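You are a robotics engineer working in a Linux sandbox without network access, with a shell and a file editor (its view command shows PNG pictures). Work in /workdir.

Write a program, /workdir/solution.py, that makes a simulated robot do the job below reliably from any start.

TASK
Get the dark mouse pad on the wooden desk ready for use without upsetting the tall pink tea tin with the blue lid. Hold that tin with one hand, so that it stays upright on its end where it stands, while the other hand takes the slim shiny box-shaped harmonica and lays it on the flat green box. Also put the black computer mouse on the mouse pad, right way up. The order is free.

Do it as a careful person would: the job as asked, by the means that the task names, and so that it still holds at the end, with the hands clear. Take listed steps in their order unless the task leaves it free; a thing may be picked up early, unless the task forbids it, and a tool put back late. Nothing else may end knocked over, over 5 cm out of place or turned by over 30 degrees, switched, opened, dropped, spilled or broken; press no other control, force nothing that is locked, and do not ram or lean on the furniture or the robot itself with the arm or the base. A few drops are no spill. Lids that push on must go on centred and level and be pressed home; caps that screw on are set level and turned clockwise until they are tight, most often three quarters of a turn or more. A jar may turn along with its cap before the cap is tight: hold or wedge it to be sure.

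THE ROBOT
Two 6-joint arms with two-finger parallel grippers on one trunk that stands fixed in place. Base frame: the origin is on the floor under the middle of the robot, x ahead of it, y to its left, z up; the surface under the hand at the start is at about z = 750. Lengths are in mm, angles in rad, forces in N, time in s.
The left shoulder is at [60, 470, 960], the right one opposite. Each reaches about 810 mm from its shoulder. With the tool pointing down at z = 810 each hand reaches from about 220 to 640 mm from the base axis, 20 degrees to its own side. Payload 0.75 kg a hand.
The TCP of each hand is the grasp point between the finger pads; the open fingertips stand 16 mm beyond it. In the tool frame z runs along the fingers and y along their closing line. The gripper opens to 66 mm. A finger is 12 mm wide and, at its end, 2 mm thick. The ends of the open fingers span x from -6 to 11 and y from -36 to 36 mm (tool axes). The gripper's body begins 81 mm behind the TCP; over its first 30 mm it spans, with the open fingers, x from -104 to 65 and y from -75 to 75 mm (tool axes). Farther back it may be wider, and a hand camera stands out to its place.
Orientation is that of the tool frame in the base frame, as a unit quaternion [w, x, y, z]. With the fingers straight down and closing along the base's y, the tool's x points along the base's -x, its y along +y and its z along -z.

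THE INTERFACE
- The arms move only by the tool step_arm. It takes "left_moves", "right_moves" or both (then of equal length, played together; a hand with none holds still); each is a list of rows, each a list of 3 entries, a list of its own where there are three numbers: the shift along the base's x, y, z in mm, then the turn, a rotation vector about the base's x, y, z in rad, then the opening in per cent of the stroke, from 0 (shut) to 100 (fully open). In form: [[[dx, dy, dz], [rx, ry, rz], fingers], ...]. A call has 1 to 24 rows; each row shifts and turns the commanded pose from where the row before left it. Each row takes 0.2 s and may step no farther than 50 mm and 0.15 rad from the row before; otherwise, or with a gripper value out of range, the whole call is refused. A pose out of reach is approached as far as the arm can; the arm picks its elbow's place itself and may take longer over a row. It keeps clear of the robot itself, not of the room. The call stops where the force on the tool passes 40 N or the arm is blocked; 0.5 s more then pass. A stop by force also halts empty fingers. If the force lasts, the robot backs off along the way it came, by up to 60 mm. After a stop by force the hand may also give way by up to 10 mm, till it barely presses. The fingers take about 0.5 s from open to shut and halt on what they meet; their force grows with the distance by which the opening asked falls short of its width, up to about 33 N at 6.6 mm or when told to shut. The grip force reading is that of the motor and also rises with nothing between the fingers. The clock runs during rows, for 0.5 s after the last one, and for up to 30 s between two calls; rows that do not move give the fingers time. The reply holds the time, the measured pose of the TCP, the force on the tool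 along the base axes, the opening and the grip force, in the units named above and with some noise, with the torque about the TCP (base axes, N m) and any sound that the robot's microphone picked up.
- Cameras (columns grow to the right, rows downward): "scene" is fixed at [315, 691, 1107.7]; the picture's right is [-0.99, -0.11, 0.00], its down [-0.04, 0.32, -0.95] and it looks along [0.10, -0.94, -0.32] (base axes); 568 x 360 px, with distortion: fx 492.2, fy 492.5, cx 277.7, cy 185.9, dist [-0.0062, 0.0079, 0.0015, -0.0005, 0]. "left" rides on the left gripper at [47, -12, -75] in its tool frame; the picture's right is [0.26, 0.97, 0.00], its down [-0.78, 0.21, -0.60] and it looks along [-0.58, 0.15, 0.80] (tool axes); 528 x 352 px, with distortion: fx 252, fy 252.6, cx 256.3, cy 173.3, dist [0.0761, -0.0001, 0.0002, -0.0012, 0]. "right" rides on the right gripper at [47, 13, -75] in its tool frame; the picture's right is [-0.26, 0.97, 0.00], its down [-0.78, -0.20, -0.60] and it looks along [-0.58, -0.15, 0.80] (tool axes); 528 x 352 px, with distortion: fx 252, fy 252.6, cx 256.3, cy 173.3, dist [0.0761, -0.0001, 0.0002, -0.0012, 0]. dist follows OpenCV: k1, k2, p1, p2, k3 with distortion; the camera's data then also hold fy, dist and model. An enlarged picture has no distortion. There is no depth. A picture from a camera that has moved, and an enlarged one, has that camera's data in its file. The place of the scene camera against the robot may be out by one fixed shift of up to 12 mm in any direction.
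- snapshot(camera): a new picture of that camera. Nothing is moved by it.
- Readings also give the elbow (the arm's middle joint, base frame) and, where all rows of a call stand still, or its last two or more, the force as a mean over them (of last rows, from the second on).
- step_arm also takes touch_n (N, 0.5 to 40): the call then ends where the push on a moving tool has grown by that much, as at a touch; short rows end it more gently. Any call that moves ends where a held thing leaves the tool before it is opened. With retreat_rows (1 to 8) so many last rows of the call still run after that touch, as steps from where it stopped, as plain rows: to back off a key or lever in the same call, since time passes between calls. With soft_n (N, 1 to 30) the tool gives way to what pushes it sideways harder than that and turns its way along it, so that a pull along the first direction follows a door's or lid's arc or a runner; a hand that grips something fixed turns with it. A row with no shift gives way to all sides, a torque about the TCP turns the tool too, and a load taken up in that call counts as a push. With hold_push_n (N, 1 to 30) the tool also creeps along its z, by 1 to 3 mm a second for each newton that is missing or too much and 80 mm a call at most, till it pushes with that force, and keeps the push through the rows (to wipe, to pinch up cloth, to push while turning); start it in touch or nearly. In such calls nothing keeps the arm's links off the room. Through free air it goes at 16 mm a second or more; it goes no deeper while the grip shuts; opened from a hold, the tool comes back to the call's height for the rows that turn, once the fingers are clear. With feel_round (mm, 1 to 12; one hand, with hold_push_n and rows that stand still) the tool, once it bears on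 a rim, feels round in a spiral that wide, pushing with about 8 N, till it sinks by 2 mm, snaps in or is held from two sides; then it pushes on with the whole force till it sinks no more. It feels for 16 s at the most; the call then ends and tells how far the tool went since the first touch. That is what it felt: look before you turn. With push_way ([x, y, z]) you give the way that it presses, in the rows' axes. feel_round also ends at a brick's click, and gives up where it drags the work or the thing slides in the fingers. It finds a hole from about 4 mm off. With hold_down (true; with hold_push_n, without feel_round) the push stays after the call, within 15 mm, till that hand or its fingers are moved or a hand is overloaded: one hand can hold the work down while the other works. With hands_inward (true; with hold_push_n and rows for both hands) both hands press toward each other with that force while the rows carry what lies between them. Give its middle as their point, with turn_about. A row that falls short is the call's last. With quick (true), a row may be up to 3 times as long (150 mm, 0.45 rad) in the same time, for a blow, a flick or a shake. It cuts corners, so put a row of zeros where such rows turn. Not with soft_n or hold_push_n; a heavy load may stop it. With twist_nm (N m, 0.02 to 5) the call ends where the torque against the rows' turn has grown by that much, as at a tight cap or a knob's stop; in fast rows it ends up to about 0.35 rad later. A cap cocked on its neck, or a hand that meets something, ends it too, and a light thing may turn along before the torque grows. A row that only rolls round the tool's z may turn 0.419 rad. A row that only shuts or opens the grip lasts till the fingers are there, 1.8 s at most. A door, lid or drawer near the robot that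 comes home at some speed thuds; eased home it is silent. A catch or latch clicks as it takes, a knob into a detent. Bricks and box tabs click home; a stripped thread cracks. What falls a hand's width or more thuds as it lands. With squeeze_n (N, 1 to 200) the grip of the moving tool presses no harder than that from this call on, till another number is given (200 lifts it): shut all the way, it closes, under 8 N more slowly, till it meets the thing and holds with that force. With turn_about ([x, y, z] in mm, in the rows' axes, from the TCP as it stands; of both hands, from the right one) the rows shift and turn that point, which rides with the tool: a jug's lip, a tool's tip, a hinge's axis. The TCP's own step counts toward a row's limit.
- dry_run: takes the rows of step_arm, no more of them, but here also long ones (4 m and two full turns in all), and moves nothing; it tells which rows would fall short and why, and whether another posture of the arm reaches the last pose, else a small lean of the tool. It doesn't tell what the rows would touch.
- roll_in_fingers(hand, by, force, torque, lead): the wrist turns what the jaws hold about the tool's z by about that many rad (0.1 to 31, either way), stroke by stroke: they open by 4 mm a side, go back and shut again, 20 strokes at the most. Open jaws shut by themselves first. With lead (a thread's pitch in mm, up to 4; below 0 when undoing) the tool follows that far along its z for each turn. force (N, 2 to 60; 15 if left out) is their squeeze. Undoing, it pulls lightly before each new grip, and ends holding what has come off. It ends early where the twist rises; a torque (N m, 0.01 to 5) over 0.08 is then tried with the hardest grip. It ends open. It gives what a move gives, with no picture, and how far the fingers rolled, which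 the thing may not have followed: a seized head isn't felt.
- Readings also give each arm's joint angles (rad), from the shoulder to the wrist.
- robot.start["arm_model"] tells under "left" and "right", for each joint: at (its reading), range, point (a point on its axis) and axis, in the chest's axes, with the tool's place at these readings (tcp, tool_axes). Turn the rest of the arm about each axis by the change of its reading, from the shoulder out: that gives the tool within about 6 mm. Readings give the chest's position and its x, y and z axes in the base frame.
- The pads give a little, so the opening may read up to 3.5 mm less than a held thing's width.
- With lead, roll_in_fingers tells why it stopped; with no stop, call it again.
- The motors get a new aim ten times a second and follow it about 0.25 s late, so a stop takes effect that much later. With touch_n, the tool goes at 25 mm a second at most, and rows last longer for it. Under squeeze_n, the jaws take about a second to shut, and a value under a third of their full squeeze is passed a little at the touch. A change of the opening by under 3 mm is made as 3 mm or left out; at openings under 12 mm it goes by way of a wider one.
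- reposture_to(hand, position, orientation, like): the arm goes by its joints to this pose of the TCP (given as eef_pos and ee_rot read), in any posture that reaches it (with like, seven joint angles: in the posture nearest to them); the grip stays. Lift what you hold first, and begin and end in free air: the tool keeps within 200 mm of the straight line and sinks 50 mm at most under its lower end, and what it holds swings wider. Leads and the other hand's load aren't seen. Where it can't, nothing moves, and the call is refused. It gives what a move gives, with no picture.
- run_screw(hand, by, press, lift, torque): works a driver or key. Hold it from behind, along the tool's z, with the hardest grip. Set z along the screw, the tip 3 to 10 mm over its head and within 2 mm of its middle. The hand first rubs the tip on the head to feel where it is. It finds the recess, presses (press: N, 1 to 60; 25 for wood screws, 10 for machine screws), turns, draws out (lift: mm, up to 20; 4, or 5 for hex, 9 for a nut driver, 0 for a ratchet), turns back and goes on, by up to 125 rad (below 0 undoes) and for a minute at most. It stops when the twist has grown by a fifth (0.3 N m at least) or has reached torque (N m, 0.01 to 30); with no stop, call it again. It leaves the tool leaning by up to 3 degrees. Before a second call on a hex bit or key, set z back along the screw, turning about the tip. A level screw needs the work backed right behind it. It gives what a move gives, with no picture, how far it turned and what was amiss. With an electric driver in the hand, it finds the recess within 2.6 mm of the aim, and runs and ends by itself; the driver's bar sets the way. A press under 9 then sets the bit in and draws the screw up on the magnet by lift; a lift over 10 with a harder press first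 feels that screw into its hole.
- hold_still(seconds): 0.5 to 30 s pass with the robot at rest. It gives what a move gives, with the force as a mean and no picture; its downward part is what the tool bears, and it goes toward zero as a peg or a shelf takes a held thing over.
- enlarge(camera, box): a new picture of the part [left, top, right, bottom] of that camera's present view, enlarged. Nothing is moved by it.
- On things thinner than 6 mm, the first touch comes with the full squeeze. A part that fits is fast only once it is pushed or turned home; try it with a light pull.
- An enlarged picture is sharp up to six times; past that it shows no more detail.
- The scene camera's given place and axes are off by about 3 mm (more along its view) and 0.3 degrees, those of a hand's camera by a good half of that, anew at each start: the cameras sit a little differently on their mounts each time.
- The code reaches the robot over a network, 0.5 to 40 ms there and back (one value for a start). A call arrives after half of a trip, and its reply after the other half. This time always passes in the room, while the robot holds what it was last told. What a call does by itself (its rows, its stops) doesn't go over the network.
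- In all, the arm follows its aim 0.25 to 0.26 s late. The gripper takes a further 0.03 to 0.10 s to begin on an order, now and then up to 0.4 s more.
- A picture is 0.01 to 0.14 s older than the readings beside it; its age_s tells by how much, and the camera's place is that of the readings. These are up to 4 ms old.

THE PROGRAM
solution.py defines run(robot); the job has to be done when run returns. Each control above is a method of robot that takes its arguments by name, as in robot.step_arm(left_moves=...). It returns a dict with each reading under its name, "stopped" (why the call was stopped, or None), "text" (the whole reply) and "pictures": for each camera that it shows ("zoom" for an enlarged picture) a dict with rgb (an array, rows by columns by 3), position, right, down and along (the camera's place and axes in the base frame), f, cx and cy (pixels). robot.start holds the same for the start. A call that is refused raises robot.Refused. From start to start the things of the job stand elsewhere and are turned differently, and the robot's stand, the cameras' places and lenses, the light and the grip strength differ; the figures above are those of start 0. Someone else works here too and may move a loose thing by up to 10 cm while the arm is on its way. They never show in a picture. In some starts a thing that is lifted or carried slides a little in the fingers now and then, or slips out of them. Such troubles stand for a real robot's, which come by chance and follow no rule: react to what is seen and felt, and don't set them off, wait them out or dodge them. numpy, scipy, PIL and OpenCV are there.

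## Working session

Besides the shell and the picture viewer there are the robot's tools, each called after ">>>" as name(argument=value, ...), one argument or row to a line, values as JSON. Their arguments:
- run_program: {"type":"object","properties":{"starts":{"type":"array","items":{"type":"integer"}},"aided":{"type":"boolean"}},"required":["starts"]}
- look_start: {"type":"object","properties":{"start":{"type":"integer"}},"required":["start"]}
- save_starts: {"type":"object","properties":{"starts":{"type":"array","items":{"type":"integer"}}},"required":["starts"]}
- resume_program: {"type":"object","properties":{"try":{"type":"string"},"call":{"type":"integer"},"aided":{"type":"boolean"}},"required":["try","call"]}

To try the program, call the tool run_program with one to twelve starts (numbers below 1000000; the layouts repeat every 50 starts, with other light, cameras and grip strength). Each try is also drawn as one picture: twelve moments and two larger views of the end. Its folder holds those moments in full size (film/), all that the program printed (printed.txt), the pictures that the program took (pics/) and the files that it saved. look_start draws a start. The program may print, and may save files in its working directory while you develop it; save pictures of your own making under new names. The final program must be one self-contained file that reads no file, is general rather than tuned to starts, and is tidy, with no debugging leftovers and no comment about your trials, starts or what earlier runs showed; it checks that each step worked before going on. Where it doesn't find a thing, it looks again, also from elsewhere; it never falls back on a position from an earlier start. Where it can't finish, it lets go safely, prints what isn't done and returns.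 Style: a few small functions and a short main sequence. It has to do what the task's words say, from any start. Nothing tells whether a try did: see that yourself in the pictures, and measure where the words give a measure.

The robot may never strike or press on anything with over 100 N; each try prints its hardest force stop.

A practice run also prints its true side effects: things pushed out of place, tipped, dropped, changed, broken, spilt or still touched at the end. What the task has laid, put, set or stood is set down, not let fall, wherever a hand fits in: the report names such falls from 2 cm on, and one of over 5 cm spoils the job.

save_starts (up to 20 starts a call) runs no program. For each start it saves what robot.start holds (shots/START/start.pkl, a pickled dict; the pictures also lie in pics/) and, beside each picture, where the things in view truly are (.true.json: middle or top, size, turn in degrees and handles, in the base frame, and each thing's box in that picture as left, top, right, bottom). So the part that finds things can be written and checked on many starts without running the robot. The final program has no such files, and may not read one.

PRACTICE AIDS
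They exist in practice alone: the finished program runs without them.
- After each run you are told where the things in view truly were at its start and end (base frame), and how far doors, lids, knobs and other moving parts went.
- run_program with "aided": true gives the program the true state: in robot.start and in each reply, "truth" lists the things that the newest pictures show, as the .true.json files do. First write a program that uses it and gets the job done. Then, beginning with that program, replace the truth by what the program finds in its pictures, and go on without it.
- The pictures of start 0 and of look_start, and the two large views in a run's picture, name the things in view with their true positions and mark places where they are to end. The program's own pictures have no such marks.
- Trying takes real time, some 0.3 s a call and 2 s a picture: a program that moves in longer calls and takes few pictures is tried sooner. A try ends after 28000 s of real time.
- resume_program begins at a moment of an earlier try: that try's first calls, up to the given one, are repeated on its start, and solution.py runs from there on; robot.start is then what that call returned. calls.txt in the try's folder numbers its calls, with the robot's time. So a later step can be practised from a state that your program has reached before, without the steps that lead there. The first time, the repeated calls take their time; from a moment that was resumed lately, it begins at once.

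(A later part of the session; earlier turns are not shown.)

View /workdir/dev/m1.png

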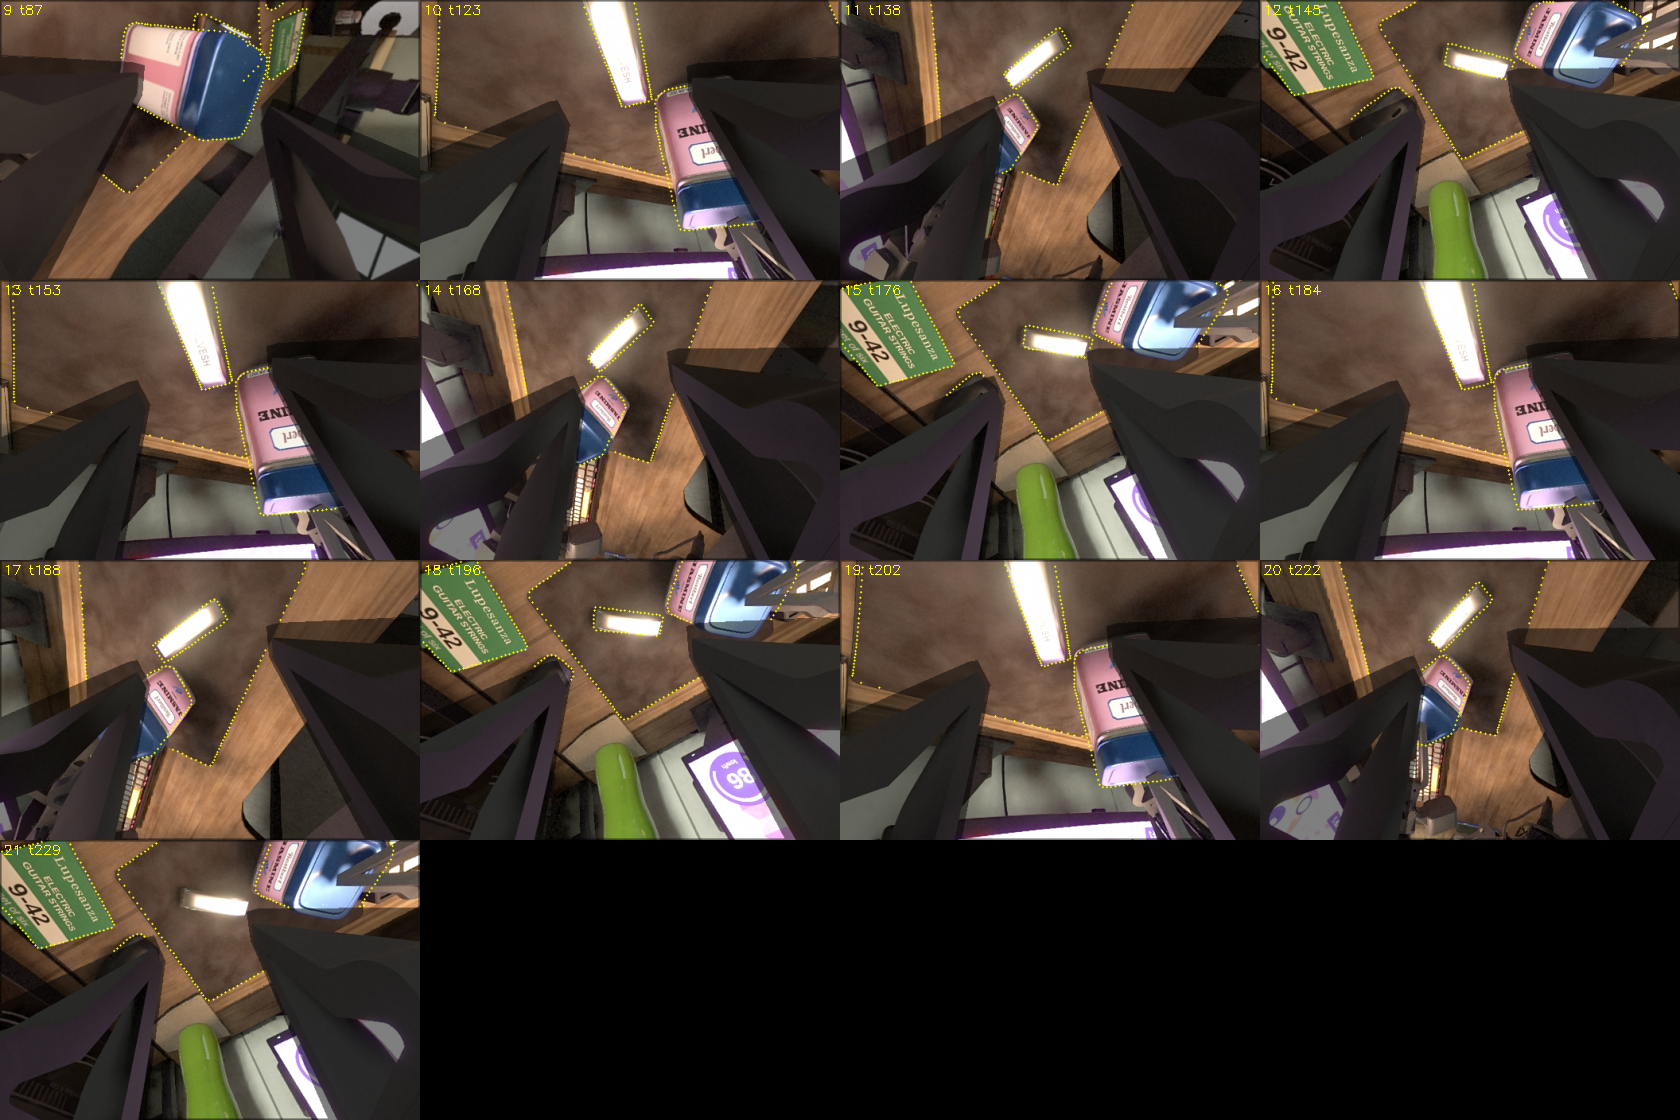

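```bash
cd /workdir; ls; ls dev runs; cat src/p1_geometry.py src/p2_arm.py
```

```text
dev
pics
runs
shots
solution.py
src
start0
dev:
__pycache__
a.txt
b.txt
build.py
fake.py
feas.py
feas2.py
fit0.py
fit_005_start21.png
fit_005_start6.png
fitj.py
gt.py
hand.py
kin.py
lib.py
m1.png
m2.png
mont.py
ortho_raw.npy
ov.py
ov2.py
ov3.py
plan0.py
ref.npz
ref.py
show.py
steps.py
summ.py
vis.py

runs:
003_start4
004_start16
004_start21
004_start6
004_start7
005_start21
005_start6
006_start21
006_start6
007_start21
007_start6
008_start0
008_start28
009_start5
010_start5
011_start5
012_start10
012_start5
"""Hold the tea tin while the harmonica goes onto the green box, then put the mouse on its pad.

Lengths are in mm and angles in rad. A thing's place is (x, y, z of its underside, yaw).
"""
import cv2
import numpy as np
from scipy.optimize import least_squares
from scipy.spatial.transform import Rotation

RNG = np.random.default_rng(0)
UP = np.array([0., 0, 1])


class Trouble(Exception):
    """A step could not be done."""


# ---------------------------------------------------------------- geometry

def rot(axis, angle):
    """Rotation matrices about the x, y or z axis (0, 1, 2)."""
    angle = np.asarray(angle, float)
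    i, j = (axis + 1) % 3, (axis + 2) % 3
    R = np.zeros(angle.shape + (3, 3))
    R[..., axis, axis] = 1
    R[..., i, i] = R[..., j, j] = np.cos(angle)
    R[..., j, i], R[..., i, j] = np.sin(angle), -np.sin(angle)
    return R


def turn(vector):
    return Rotation.from_rotvec(vector).as_matrix()


def turn_between(start, end):
    return Rotation.from_matrix(end @ start.T).as_rotvec()


def apply(R, v):
    return np.einsum('...ij,...j->...i', R, v)


def length(v):
    return np.sqrt(np.einsum('...i,...i', v, v))


def placed(points, place):
    """Points of a thing's own frame in the base frame."""
    return points @ rot(2, place[3]).T + place[:3]


def optimise(cost, low, high, first=1500, rounds=8):
    """Random search in a box for the row of least cost; cost takes many rows at once."""
    low, high = np.array(low, float), np.array(high, float)
    rows = RNG.uniform(low, high, (first, len(low)))
    costs = cost(rows)
    for spread in np.geomspace(.15, .015, rounds):
        best = np.argsort(costs)[:20]
        tries = np.repeat(rows[best], 12, 0)
        tries = np.clip(tries + RNG.normal(0, spread, tries.shape) * (high - low), low, high)
        rows, costs = np.vstack([rows[best], tries]), np.r_[costs[best], cost(tries)]
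    return rows[np.argmin(costs)], costs.min()


# ---------------------------------------------------------------- the robot's build

SHOULDER = {'left': np.array([60., 470, 960]), 'right': np.array([60., -470, 960])}
JOINT_SIGNS = {'left': np.array([-1, 1, 1, -1, 1, -1]), 'right': np.ones(6)}
UPPER_ARM, FOREARM, HAND = np.array([59.55, 0, 300]), 300., 199.7
JOINT_LOW = np.array([-2.9, -1.7, .55, -2.8, .2, -2.95])
JOINT_HIGH = np.array([2.9, 1.18, 3.0, 2.8, 2.12, 2.95])
FLANGE = rot(1, np.pi / 2)
DOWN = np.diag([-1., 1, -1])
STROKE = 66.
FINGERTIP = np.array([5., 0, 16])


def link_frames(side, q):
    """Axes and origin of upper arm, forearm, wrist, hand and tool for joint angles q."""
    upper = rot(2, q[..., 0]) @ rot(1, q[..., 1])
    elbow = SHOULDER[side] + upper @ UPPER_ARM
    fore = upper @ rot(1, q[..., 2] - np.pi / 2)
    wrist = elbow + FOREARM * fore[..., 0]
    rolled = fore @ rot(0, q[..., 3])
    bent = rolled @ rot(1, q[..., 4])
    tool = bent @ rot(0, q[..., 5]) @ FLANGE
    return [(upper, SHOULDER[side] + 0 * elbow), (fore, elbow), (rolled, wrist), (bent, wrist),
            (tool, wrist + HAND * tool[..., 2])]


def tool_pose(side, q):
    return link_frames(side, q)[-1]


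def joints_for(side, R, p):
    """Joint angles for tool poses; a pose out of reach gives an elbow beyond its limit."""
    w = p - HAND * R[..., 2] - SHOULDER[side]
    upper, kink, far = length(UPPER_ARM), np.arctan2(UPPER_ARM[0], UPPER_ARM[2]), length(w)
    at_shoulder = np.arccos(np.clip((upper**2 + far**2 - FOREARM**2) / (2 * upper * far), -1, 1))
    at_elbow = np.arccos(np.clip((upper**2 + FOREARM**2 - far**2) / (2 * upper * FOREARM), -1, 1))
    q1 = np.arctan2(w[..., 1], w[..., 0])
    q2 = np.arctan2(length(w[..., :2]), w[..., 2]) - at_shoulder - kink
    q3 = np.pi - at_elbow + kink - np.maximum(far - upper - FOREARM, 0) / 100
    M = np.swapaxes(rot(2, q1) @ rot(1, q2 + q3 - np.pi / 2), -1, -2) @ R @ FLANGE.T
    return np.stack([q1, q2, q3, np.arctan2(M[..., 1, 0], -M[..., 2, 0]),
                     np.arccos(np.clip(M[..., 0, 0], -1, 1)), np.arctan2(M[..., 0, 1], M[..., 0, 2])], -1)


def beads(link, start, end, radius, count):
    return [(link, *centre, radius) for centre in np.linspace(start, end, count)]


def arm_balls(opening):
    """Rows of (link, x, y, z, radius) that cover an arm; the last four are the fingertips."""
    balls = (beads(0, (0, 0, 120), (0, 0, 300), 30, 5) + beads(0, (55, -24, 300), (55, 24, 300), 33, 2)
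             + beads(1, (40, -12, 0), (40, 12, 0), 31, 2) + beads(1, (80, 0, 0), (200, 0, 0), 25, 5)
             + beads(2, (-75, 0, 0), (0, 0, 0), 34, 4) + beads(3, (25, 0, 12), (50, 0, 12), 35, 2)
             + beads(4, (-5, 0, -120), (-50, 0, -122), 24, 3) + beads(4, (-87, -5, -120), (-87, 5, -120), 28, 2)
             + beads(4, (0, -58, -90), (0, 58, -90), 21, 6) + beads(4, (54, -12, -86), (54, 12, -86), 16, 2))
    for z, x, out, radius in ((-60, (-17, 19), 17, 14), (-40, (-11, 15), 16, 12), (-20, (-6, 12), 11, 9),
                              (-3, (0, 8), 6, 6), (12, (2, 8), 3, 4)):
        for y in (-opening / 2 - out, opening / 2 + out):
            balls += beads(4, (x[0], y, z), (x[1], y, z), radius, 2)
    return np.array(balls)


def ball_centres(side, q, balls):
    frames = link_frames(side, q)
    return np.concatenate([origin[..., None, :] + balls[balls[:, 0] == link, 1:4] @ np.swapaxes(R, -1, -2)
                           for link, (R, origin) in enumerate(frames)], -2)


# ---------------------------------------------------------------- the desk and its things

DESK, PAD_TOP, BOX_TOP = 750., 753., 761.
SIZE = {'pad': (270, 328, 3), 'box': (105, 105, 11), 'tin': (76, 76, 116),
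        'harmonica': (102, 28, 21), 'mouse': (117, 63, 38)}

# The furniture, in the frame of the mouse pad: blocks (two corners) and rods (two ends, radius).
BLOCKS = np.array([[(-177, -620, 0), (245, -343, 398)],      # computer case
                   [(170, -110, 125), (230, 455, 465)],      # monitor
                   [(125, -30, 455), (230, 390, 515)],       # its lamp
                   [(200, -110, 0), (400, 455, 150)],        # what stands under it
                   [(-50, 160, 0), (105, 490, 40)]], float)  # keyboard
RODS = [((222, -253, 0), (222, -253, 240), 42),              # bottle
        ((-204, 208, 250), (-222, 191, 170), 42),            # microphone
        ((-222, 191, 170), (-235, 183, 105), 26),            # its plug
        ((-187, 229, 155), (-146, 274, 155), 28),            # its boom
        ((-146, 274, 155), (92, 515, 250), 30),
        ((11, 430, 260), (77, 499, 300), 36),
        ((92, 515, 250), (234, 657, 65), 35)]
TRUNK = np.array([(-400, -900, 700), (175, 900, 835)], float)


def block_distance(points, low, high):
    beyond = np.maximum(low - points, points - high)
    return length(np.maximum(beyond, 0)) + np.minimum(beyond.max(-1), 0)


def rod_distance(points, start, end, radius):
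    way = np.subtract(end, start)
    share = np.clip((points - start) @ way / (way @ way), 0, 1)
    return length(points - start - share[..., None] * way) - radius


def thing_distance(points, name, place):
    half, rounding = np.array(SIZE[name]) / 2, min(SIZE[name]) / 6
    own = (points - place[:3]) @ rot(2, place[3]) - half * UP
    return block_distance(own, rounding - half, half - rounding) - rounding


def room_distance(points, places):
    """Distance from points to the furniture, the robot's trunk and the given things."""
    own = (points - places['pad'][:3]) @ rot(2, places['pad'][3])
    return np.min([block_distance(own, *block) for block in BLOCKS] + [rod_distance(own, *rod) for rod in RODS]
                  + [block_distance(points, *TRUNK)]
                  + [thing_distance(points, name, at) for name, at in places.items() if name != 'pad'], 0)


# ---------------------------------------------------------------- moving an arm

class Arm:
    """One arm. Its joint angles and poses are the readings corrected by the calibration."""

    def __init__(self, robot, side):
        self.robot, self.side, self.reading, self.opening = robot, side, robot.start, STROKE
        self.error = np.zeros(12)  # joint offsets, then turn and shift of the camera on its mount
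        self.other = None
        picture, (R, p) = robot.start['pictures'][side], self.pose()
        axes = np.array([picture['right'], picture['down'], picture['along']]).T
        self.mount = Rotation.from_matrix(R.T @ axes).as_matrix(), R.T @ (picture['position'] - p)

    def read(self, name):
        return np.array(self.reading[f'{self.side}_{name}'])

    def read_joints(self):
        return np.delete(self.read('joint angles'), 2) * JOINT_SIGNS[self.side]

    def joints(self):
        return self.read_joints() + self.error[:6]

    def pose(self):
        return tool_pose(self.side, self.joints())

    def step(self, rows, **options):
        """Plays rows of (shift, turn); tells whether all of them ran."""
        rows = [[list(map(float, shift)), list(map(float, spin)), 100 * self.opening / STROKE] for shift, spin in rows]
        for first in range(0, len(rows), 24):
            self.reading = self.robot.step_arm(**{f'{self.side}_moves': rows[first:first + 24]}, **options)
            if self.reading['stopped']:
                return False
        return True

    def follow(self, path, pace=28, **options):
        """Goes through a list of joint angles, by at most pace mm a row."""
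        q = densely(np.vstack([self.joints(), *path]), .004)
        R, p = tool_pose(self.side, q - self.error[:6])
        time = np.r_[0, np.cumsum(np.maximum(length(np.diff(p, axis=0)), 250 * np.abs(np.diff(q, axis=0)).sum(1)))]
        marks = np.abs(time - np.linspace(0, time[-1], int(time[-1] / pace) + 2)[:, None]).argmin(1)
        rows = [(p[b] - p[a], turn_between(R[a], R[b])) for a, b in zip(marks, marks[1:])]
        return self.step(rows + [(0 * UP, 0 * UP)], **options)

    def settle(self, R, p, within=1.5):
        """Goes straight to a pose and makes up for what the soft joints leave short."""
        for _ in range(6):
            now_R, now_p = self.pose()
            if length(p - now_p) < within and length(turn_between(now_R, R)) < within / 75:
                break
            if not self.follow([joints_for(self.side, R, np.linspace(now_p, p, 6)[1:])], 14):
                return False
        return True

    def grip(self, opening, **options):
        self.opening = opening
        return self.step([(0 * UP, 0 * UP)] * 3, **options)

    def clearance(self, q, places, opening=None, other_q=None):
        """Room in mm round the arm at q; below zero also where a joint is beyond its limit."""
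        balls, other = arm_balls(opening or max(self.opening, 30)), arm_balls(STROKE)
        centres = ball_centres(self.side, q, balls)
        others = ball_centres(self.other.side, self.other.joints() if other_q is None else other_q, other)
        apart = np.sqrt(np.maximum((centres**2).sum(-1)[..., None] - 2 * centres @ others.T + (others**2).sum(-1), 0))
        gaps = np.minimum(room_distance(centres, places), (apart - other[:, 4]).min(-1) - 15) - balls[:, 4]
        above = (centres[..., 2] - balls[:, 4])[..., :-12] - PAD_TOP + 6
        joint_room = np.minimum(q - JOINT_LOW, JOINT_HIGH - q).min(-1)
        return np.minimum(np.minimum(gaps.min(-1), above.min(-1)), np.where(joint_room > 0, np.inf, 300 * joint_room))

    def travel(self, goal, places):
        """Goes round the obstacles to the joint angles goal."""
        for _ in range(4):
            if self.follow(route(self.joints(), goal, lambda q: self.clearance(q, places))):
                return
        raise Trouble(f'the {self.side} arm is blocked')


def densely(path, step):
    return np.vstack([np.linspace(a, b, int(np.abs(b - a).max() / step) + 2) for a, b in zip(path, path[1:])])


def route(start, goal, clearance):
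    """A short path in joint space, by two random trees; only its ends may pass close to things."""
    ends, spare = np.array([start, goal]), clearance(np.array([start, goal])) - 3

    def free_part(a, b):
        q = densely([a, b], .03)
        need = np.minimum(wanted, (spare + 40 * length(q[:, None] - ends)).min(1))
        return q[np.cumprod(clearance(q) >= need) > 0]

    def free(a, b):
        part = free_part(a, b)
        return len(part) and np.allclose(part[-1], b)

    wanted, trees = 30, [[[start]], [[goal]]]
    if free(start, goal):
        return [goal]
    for count in range(2400):
        wanted = 30 - count / 100
        tree, opposite = trees[count % 2], trees[1 - count % 2]
        aim = np.clip(start + (goal - start) * RNG.random() + RNG.normal(0, .5, 6), JOINT_LOW, JOINT_HIGH)
        branch = min(tree, key=lambda path: length(path[-1] - aim))
        part = free_part(branch[-1], aim)
        if len(part) > 2:
            tree.append(branch + [part[-2]])
            other = min(opposite, key=lambda path: length(path[-1] - part[-2]))
            if free(part[-2], other[-1]):
                path = densely((tree[-1] + other[::-1])[::-1 if count % 2 else 1], .1)
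                for _ in range(80):
                    a, b = sorted(RNG.choice(len(path), 2, replace=False))
                    if free(path[a], path[b]):
                        path[a:b + 1] = np.linspace(path[a], path[b], b + 1 - a)
                return path
    raise Trouble('there is no free way for the arm')
```

```bash
cd /workdir; cat src/p3_vision.py src/p4_survey.py
```

```text
# ---------------------------------------------------------------- finding things in pictures

def slab(name, corner, heights):
    """Corner points of a block with rounded upright edges."""
    angles = np.linspace(0, np.pi / 2, 5)
    quarter = np.array(SIZE[name][:2]) / 2 - corner + corner * np.c_[np.cos(angles), np.sin(angles)]
    return np.array([(sx * x, sy * y, z) for x, y in quarter for sx in (1, -1) for sy in (1, -1) for z in heights])


def mouse_shell():
    """Points on the mouse, front toward +x, from (x, half width, height) of its cross sections."""
    sections = [(-58.5, 5, 10), (-55, 15, 19), (-46, 24, 28), (-34, 30, 35), (-20, 31.5, 38), (0, 30, 37),
                (20, 29, 33), (40, 27.5, 27), (52, 25, 22), (58.5, 19, 18)]
    profile = [(.93, .03), (1, .3), (.9, .65), (.55, .92), (0, 1)]
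    return np.array([(x, side * y * half, z * top) for x, half, top in sections for y, z in profile for side in (1, -1)])


SHAPE = {'pad': slab('pad', 9, [2]), 'box': slab('box', 1, [0, 11]), 'tin': slab('tin', 15, [1, 115]),
         'harmonica': slab('harmonica', 2, [2, 18]), 'mouse': mouse_shell()}
RIM_HEIGHT = {'pad': 2, 'box': 9, 'tin': 112, 'harmonica': 14, 'mouse': 14}
# Weights on the logarithms of red, green and blue that make a thing stand out from the desk and the pad.
TINT = {'pad': (-1.3, 0, .2), 'box': (-2, 2, 0), 'tin': (-1.2, 0, 1.4), 'harmonica': (-1.4, 0, 1.6),
        'mouse': (-1.5, 0, .7)}
TINT_ON_BOX = (2.5, -2.5, 0)
FINGER = np.array([(x, y, z) for z, xs, ys in ((18, (-3, 12), (-1, 4)), (-58, (-30, 30), (5, 30)))
                   for x in xs for y in ys], float)


def sample(image, pixels):
    flat = pixels.reshape(len(pixels), -1, 2).astype(np.float32)
    return cv2.remap(image, flat, None, cv2.INTER_LINEAR).reshape(pixels.shape[:-1] + image.shape[2:])


class View:
    """A new picture from a hand's camera."""

    def __init__(self, arm):
        picture = arm.robot.snapshot(camera=arm.side)['pictures'][arm.side]
        self.arm, self.q = arm, arm.read_joints()
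        self.focal, self.centre = np.array([picture['f'], picture.get('fy', picture['f'])]), [picture['cx'], picture['cy']]
        self.distortion = picture.get('dist', np.zeros(5))
        self.colour = np.log(cv2.GaussianBlur(picture['rgb'].astype(np.float32), (0, 0), .8) + 6)
        self.open = np.zeros(self.colour.shape[:2], np.float32)
        self.open[2:-2, 2:-2] = 1
        R, p = arm.pose()
        for side in (1, -1):
            finger = (FINGER + (0, arm.read('grip_width') / 2, 0)) * (1, side, 1)
            cv2.fillConvexPoly(self.open, cv2.convexHull(self.project(p + finger @ R.T).astype(np.int32)), 0)

    def camera(self, error=None):
        error = self.arm.error if error is None else error
        R, p = tool_pose(self.arm.side, self.q + error[:6])
        return R @ turn(error[6:9]) @ self.arm.mount[0], p + R @ (self.arm.mount[1] + error[9:])

    def project(self, points, error=None):
        R, eye = self.camera(error)
        ahead = (points - eye) @ R
        flat = ahead[..., :2] / np.maximum(ahead[..., 2:], 1)
        square = np.minimum((flat**2).sum(-1, keepdims=True), 2)
        return flat * (1 + self.distortion[0] * square + self.distortion[1] * square**2) * self.focal + self.centre

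    def shows(self, points, blockers):
        """Which points are in the picture and hidden neither by the fingers nor by the blockers."""
        seen = sample(self.open, self.project(points)) > .99
        if blockers:
            rays = points + np.geomspace(.01, .9, 14)[:, None, None] * (self.camera()[1] - points)
            seen &= room_distance(rays, blockers).min(0) > 2
        return seen

    def tinted(self, name, height):
        return self.colour @ np.float32(TINT_ON_BOX if height >= BOX_TOP else TINT[name])


def rim(flat, points, spacing):
    """Evenly spaced points round the hull of flat, with the hull's outward normals there."""
    hull = cv2.convexHull(flat.astype(np.float32), returnPoints=False).ravel()
    hull = np.r_[hull, hull[0]]
    sides = np.diff(flat[hull], axis=0)
    run = np.r_[0, np.cumsum(length(sides))]
    at = np.linspace(0, run[-1], int(np.clip(run[-1] / spacing, 24, 160)), endpoint=False)
    along = sides[np.searchsorted(run, at, 'right') - 1]
    return (np.array([np.interp(at, run, column) for column in points[hull].T]).T,
            along[:, ::-1] * (1, -1) / length(along)[:, None])


class Outline:
    """The visible outline of a thing in a view, and the contrast across it when moved out by OFFSETS pixels."""
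    OFFSETS = np.arange(-50, 50.1, .5)

    def __init__(self, view, name, place, places):
        R, eye = view.camera()
        ahead = (placed(SHAPE[name], place) - eye) @ R
        points, normals = rim(view.focal * ahead[:, :2] / np.maximum(ahead[:, 2:], 1), SHAPE[name], 5)
        blockers = places and {other: at for other, at in places.items() if other != name or name == 'pad'}
        seen = view.shows(placed(points, place), blockers) & (ahead[:, 2].min() > 20)
        self.view, self.points, self.normals, self.share = view, points[seen], normals[seen], seen.mean()
        self.pixels = view.project(placed(self.points, place))
        if seen.any():
            lines = self.pixels[:, None] + self.OFFSETS[:, None] * self.normals[:, None]
            tint, clear = sample(view.tinted(name, place[2]), lines), sample(view.open, lines) > .99
            step = (np.roll(tint, 3, 1) - np.roll(tint, -3, 1)) * np.roll(clear, 3, 1) * np.roll(clear, -3, 1)
            self.contrast = np.tanh(step / .5)

    def shift(self, place, error=None):
        """How many pixels outward the outline of a thing at place lies."""
        return ((self.view.project(placed(self.points, place), error) - self.pixels) * self.normals).sum(-1)

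    def edges(self, around, window):
        """The likeliest edge near the given offsets, and its strength."""
        weighted = self.contrast * np.exp(-.5 * ((self.OFFSETS - around[:, None]) / window)**2)
        return self.OFFSETS[weighted.argmax(1)], np.maximum(weighted.max(1), 0)


def outlines(name, place, views, places):
    return [line for line in (Outline(view, name, place, places) for view in views) if line.share > .12]


def fit(name, place, views, places, reach):
    """Moves place by up to about reach mm to where the outline has most contrast; gives it and that contrast."""
    quality = 0
    for span in (reach, reach / 3, 2):
        lines = outlines(name, place, views, places)
        if not lines:
            return place, 0
        steps = np.diag([1, 1, 0, 1.6 / SIZE[name][0]])[[0, 1, 3]]
        slopes = np.vstack([np.array([line.shift(place + step) for step in steps]).T for line in lines])
        contrast = cv2.GaussianBlur(np.vstack([line.contrast for line in lines]), (31, 1), .5 + span / 5)

        def cost(moves):
            columns = (moves @ slopes.T - Outline.OFFSETS[0]) * 2
            return -sample(contrast, np.dstack(np.broadcast_arrays(columns, np.arange(len(slopes))))).mean(1)

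        move, least = optimise(cost, [-span] * 3, [span] * 3, 800, 4)
        place, quality = place + move @ steps, -least
    return place, quality


def candidates(name, height, views, places, middle, half):
    """The likeliest places of a thing in a patch of desk, from the views laid flat at the height of its rim."""
    cell = 6 if name == 'pad' else 3
    border = int(length(np.array(SIZE[name][:2])) / 2 / cell) + 2
    axes = [m + cell * np.arange(-int(h / cell) - border, int(h / cell) + border + 1) for m, h in zip(middle, half)]
    grid = np.stack(np.meshgrid(*axes, [height + RIM_HEIGHT[name]], indexing='ij'), -1)[:, :, 0]
    total, count = 0, .5
    for view in views:
        pixels = view.project(grid)
        seen = cv2.erode(np.uint8(sample(view.open, pixels) > .99), np.ones((5, 5)))
        slope = np.array(np.gradient(cv2.GaussianBlur(sample(view.tinted(name, height), pixels), (0, 0), .7)))
        total, count = total + seen * slope / np.hypot(np.hypot(*slope), .15), count + seen
    slope = np.array([cv2.GaussianBlur(part / count, (0, 0), 1) for part in total])
    points, normals = rim(SHAPE[name][:, :2], SHAPE[name], 2 * cell)
    yaws = np.radians({'pad': np.arange(-9, 10, 3), 'box': np.arange(0, 90, 5), 'tin': np.arange(0, 90, 8),
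                       'harmonica': np.arange(0, 180, 6), 'mouse': np.arange(0, 360, 8)}[name])
    rows, columns = np.array(grid.shape[:2]) - 2 * border
    score = np.zeros((len(yaws), rows, columns))
    for layer, R in zip(score, rot(2, yaws)):
        for (i, j), normal in zip(np.rint((points @ R.T)[:, :2] / cell).astype(int) + border, normals @ R[:2, :2].T):
            layer -= np.tensordot(normal, slope[:, i:i + rows, j:j + columns], 1)
    found = []
    for _ in range(4):
        k, i, j = np.unravel_index(score.argmax(), score.shape)
        found.append(np.array([axes[0][i + border], axes[1][j + border], height, yaws[k]]))
        score[:, max(i - 6, 0):i + 7, max(j - 6, 0):j + 7] = -np.inf
    return found


def calibrate(arms, views, places):
    """Fits the arms' joint offsets, the cameras' mounts and the pad's place to the pad's edges in all views."""
    usual = np.tile(np.r_[np.full(6, .05), np.full(3, .005), np.full(3, 1.8)], 2)
    rough, _ = fit('pad', places['pad'], views[-1:], places, 45)
    for window in (5, 3, 1.5):
        pad, lines = places['pad'], outlines('pad', places['pad'], views, places)
        edges = [line.edges(line.shift(rough if window == 5 and line.view is views[-1] else pad), window)
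                 for line in lines]

        def misfit(v):
            errors = dict(zip(arms, np.split(v[:24] * usual, 2)))
            place = pad + (v[24], v[25], 0, v[26] / 100)
            gaps = np.concatenate([(line.shift(place, errors[line.view.arm]) - offset) * strength
                                   for line, (offset, strength) in zip(lines, edges)])
            return np.r_[gaps / (1 + (gaps / window * 2)**2)**.25 / 1.5, v[:24], v[24:26] / 100, place[3] / .02]

        v = least_squares(misfit, np.r_[np.concatenate([arm.error for arm in arms]) / usual, 0, 0, 0], max_nfev=12).x
        arms[0].error, arms[1].error = np.split(v[:24] * usual, 2)
        places['pad'] = pad + (v[24], v[25], 0, v[26] / 100)


# ---------------------------------------------------------------- looking

def aimed(azimuth, lean, roll):
    """Tool axes that lean from straight down toward an azimuth and are rolled about the vertical."""
    return rot(2, azimuth) @ rot(1, -lean) @ rot(2, roll - azimuth) @ DOWN


def viewpoint(arm, target, distance, wrist_roll, places):
    """Joint angles from which the camera sees target over the fingers, as steeply as may be."""
    sight = arm.mount[0] @ [0, -.33, .94]
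    blockers = {name: at for name, at in places.items() if name == 'pad' or length(at[:2] - target[:2]) > 40}

    def joints(v):
        R = aimed(v[:, 0], v[:, 1], v[:, 2])
        eye = target - (R @ sight) * v[:, 3:]
        return joints_for(arm.side, R, eye - R @ arm.mount[1]), eye

    def cost(v):
        q, eye = joints(v)
        hidden = np.minimum(room_distance(np.linspace(eye, target, 10)[:-1], blockers).min(0) - 25, 0)
        return (np.minimum(arm.clearance(q, places) - 35, 0)**2 / 10 + hidden**2 / 100 + 10 * np.maximum(.85 - q[:, 2], 0)
                + 12 * (1 - (eye[:, 2] - target[2]) / v[:, 3]) + ((v[:, 3] - distance) / 60)**2
                + 2 * (q[:, 5] - wrist_roll)**2)

    best, _ = optimise(cost, [-4, 0, -4, .7 * distance], [4, 1, 4, 1.3 * distance])
    return joints(best[None])[0][0]


LOOKOUTS = [(aimed(way, .35, way), np.array([255., -100, 1080])) for way in (.5, .9, .1)]
REST = {'left': np.array([.2, -.7, 2.1, 0, 1.6, 0]), 'right': np.array([1., -.6, 2.1, 0, 1.6, 0])}
# Views of the pad, by point looked at (pad's frame), distance and roll of the wrist.
SURVEY = {'right': [((0, -40), 400, 1.4), ((-60, -230), 330, .6), ((20, -40), 330, -.6), ((0, -20), 400, -1.7),
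                    ((0, -200), 280, -2.6)],
          'left': [((0, 0), 400, 0), ((0, 20), 360, 1.5), ((0, 0), 330, -1.5)]}
PLAINLY_SEEN = {'pad': .4, 'box': .5, 'tin': .4, 'harmonica': .25, 'mouse': .3}


class Desk:
    """What the robot knows of the desk: where the things are, and the views that show them there."""

    def __init__(self, robot):
        self.left, self.right = Arm(robot, 'left'), Arm(robot, 'right')
        self.left.other, self.right.other = self.right, self.left
        self.places, self.views, self.sightings = {}, [], {}

    def without(self, *names):
        """The places of all other things; the pad stays in, as the furniture is placed by it."""
        return {name: at for name, at in self.places.items() if name == 'pad' or name not in names}

    def height_under(self, name, xy):
        """The height of the surface that a thing at xy rests on."""
        for below, top in (('box', BOX_TOP), ('pad', PAD_TOP)):
            if below in self.places and below != name and thing_distance(np.r_[xy, top - 1], below, self.places[below]) < 0:
                return top
        return DESK

    def find_pad(self):
        for R, p in LOOKOUTS:
            self.right.follow([joints_for('right', R, p)])
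            self.views = [View(self.right)]
            place, quality = max((fit('pad', at, self.views, {}, 25)
                                  for at in candidates('pad', DESK, self.views, {}, (520, 80), (170, 260))),
                                 key=lambda found: found[1])
            if quality > PLAINLY_SEEN['pad']:
                self.places['pad'] = place
                return calibrate([self.left, self.right], self.views, self.places)
        raise Trouble('the mouse pad is not to be seen')

    def look_at(self, arm, target, distance, wrist_roll):
        arm.travel(viewpoint(arm, target, distance, wrist_roll, self.places), self.places)
        return View(arm)

    def search(self, name, views):
        """Searches the pad and the desk beside it; tells whether the thing was plainly seen."""
        found, rest = [], self.without(name)
        for at in candidates(name, PAD_TOP, views, rest, self.places['pad'][:2] + (-45, -85), (190, 250)):
            at[2] = self.height_under(name, at[:2])
            found.append(fit(name, at, views, rest, 10))
        place, quality = max(found, key=lambda entry: entry[1])
        note(f'search {name}', place, quality, [round(float(f[1]), 2) for f in found])
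        if quality > PLAINLY_SEEN[name]:
            self.places[name], self.sightings[name] = place, list(views)
        return quality > PLAINLY_SEEN[name]

    def survey(self):
        """Finds the pad, calibrates both arms on it and finds the things."""
        self.find_pad()
        for arm in (self.right, self.left):
            self.search('tin', self.views)
            arm.other.travel(REST[arm.other.side], self.places)
            for spot, distance, wrist_roll in SURVEY[arm.side]:
                self.views.append(self.look_at(arm, placed(np.r_[spot, 0.], self.places['pad']), distance, wrist_roll))
                calibrate([self.left, self.right], self.views, self.places)
        for name in ('tin', 'box', 'mouse', 'harmonica'):
            if not self.search(name, self.views):
                self.find_again(name, self.right)

    def find_again(self, name, arm):
        """Looks for a thing afresh, first where it was last, then over the whole desk."""
        spots = [placed(np.r_[spot, 0.], self.places['pad']) for spot in ((0, -20), (-50, -230))] * 2
        if name in self.places:
            spots = [self.places[name][:3]] * 2 + spots
        views = []
        for count, spot in enumerate(spots):
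            views.append(self.look_at(arm, spot, 320, (-.8, .8, -2, 2)[count % 4]))
            if count % 2 and self.search(name, views):
                return
        raise Trouble(f'the {name} is not to be seen')

    def still_there(self, name, view):
        """Whether a close view shows the thing about where it was; if so, its place is refined."""
        before = self.places[name]
        place, quality = fit(name, before, [view], self.places, 12)
        note(f'close {name}', place - before, quality)
        if quality < PLAINLY_SEEN[name] or length(place[:2] - before[:2]) > 10:
            return False
        self.sightings[name] = self.sightings[name][-2:] + [view]
        self.places[name] = fit(name, place, self.sightings[name], self.places, 4)[0]
        return True
```

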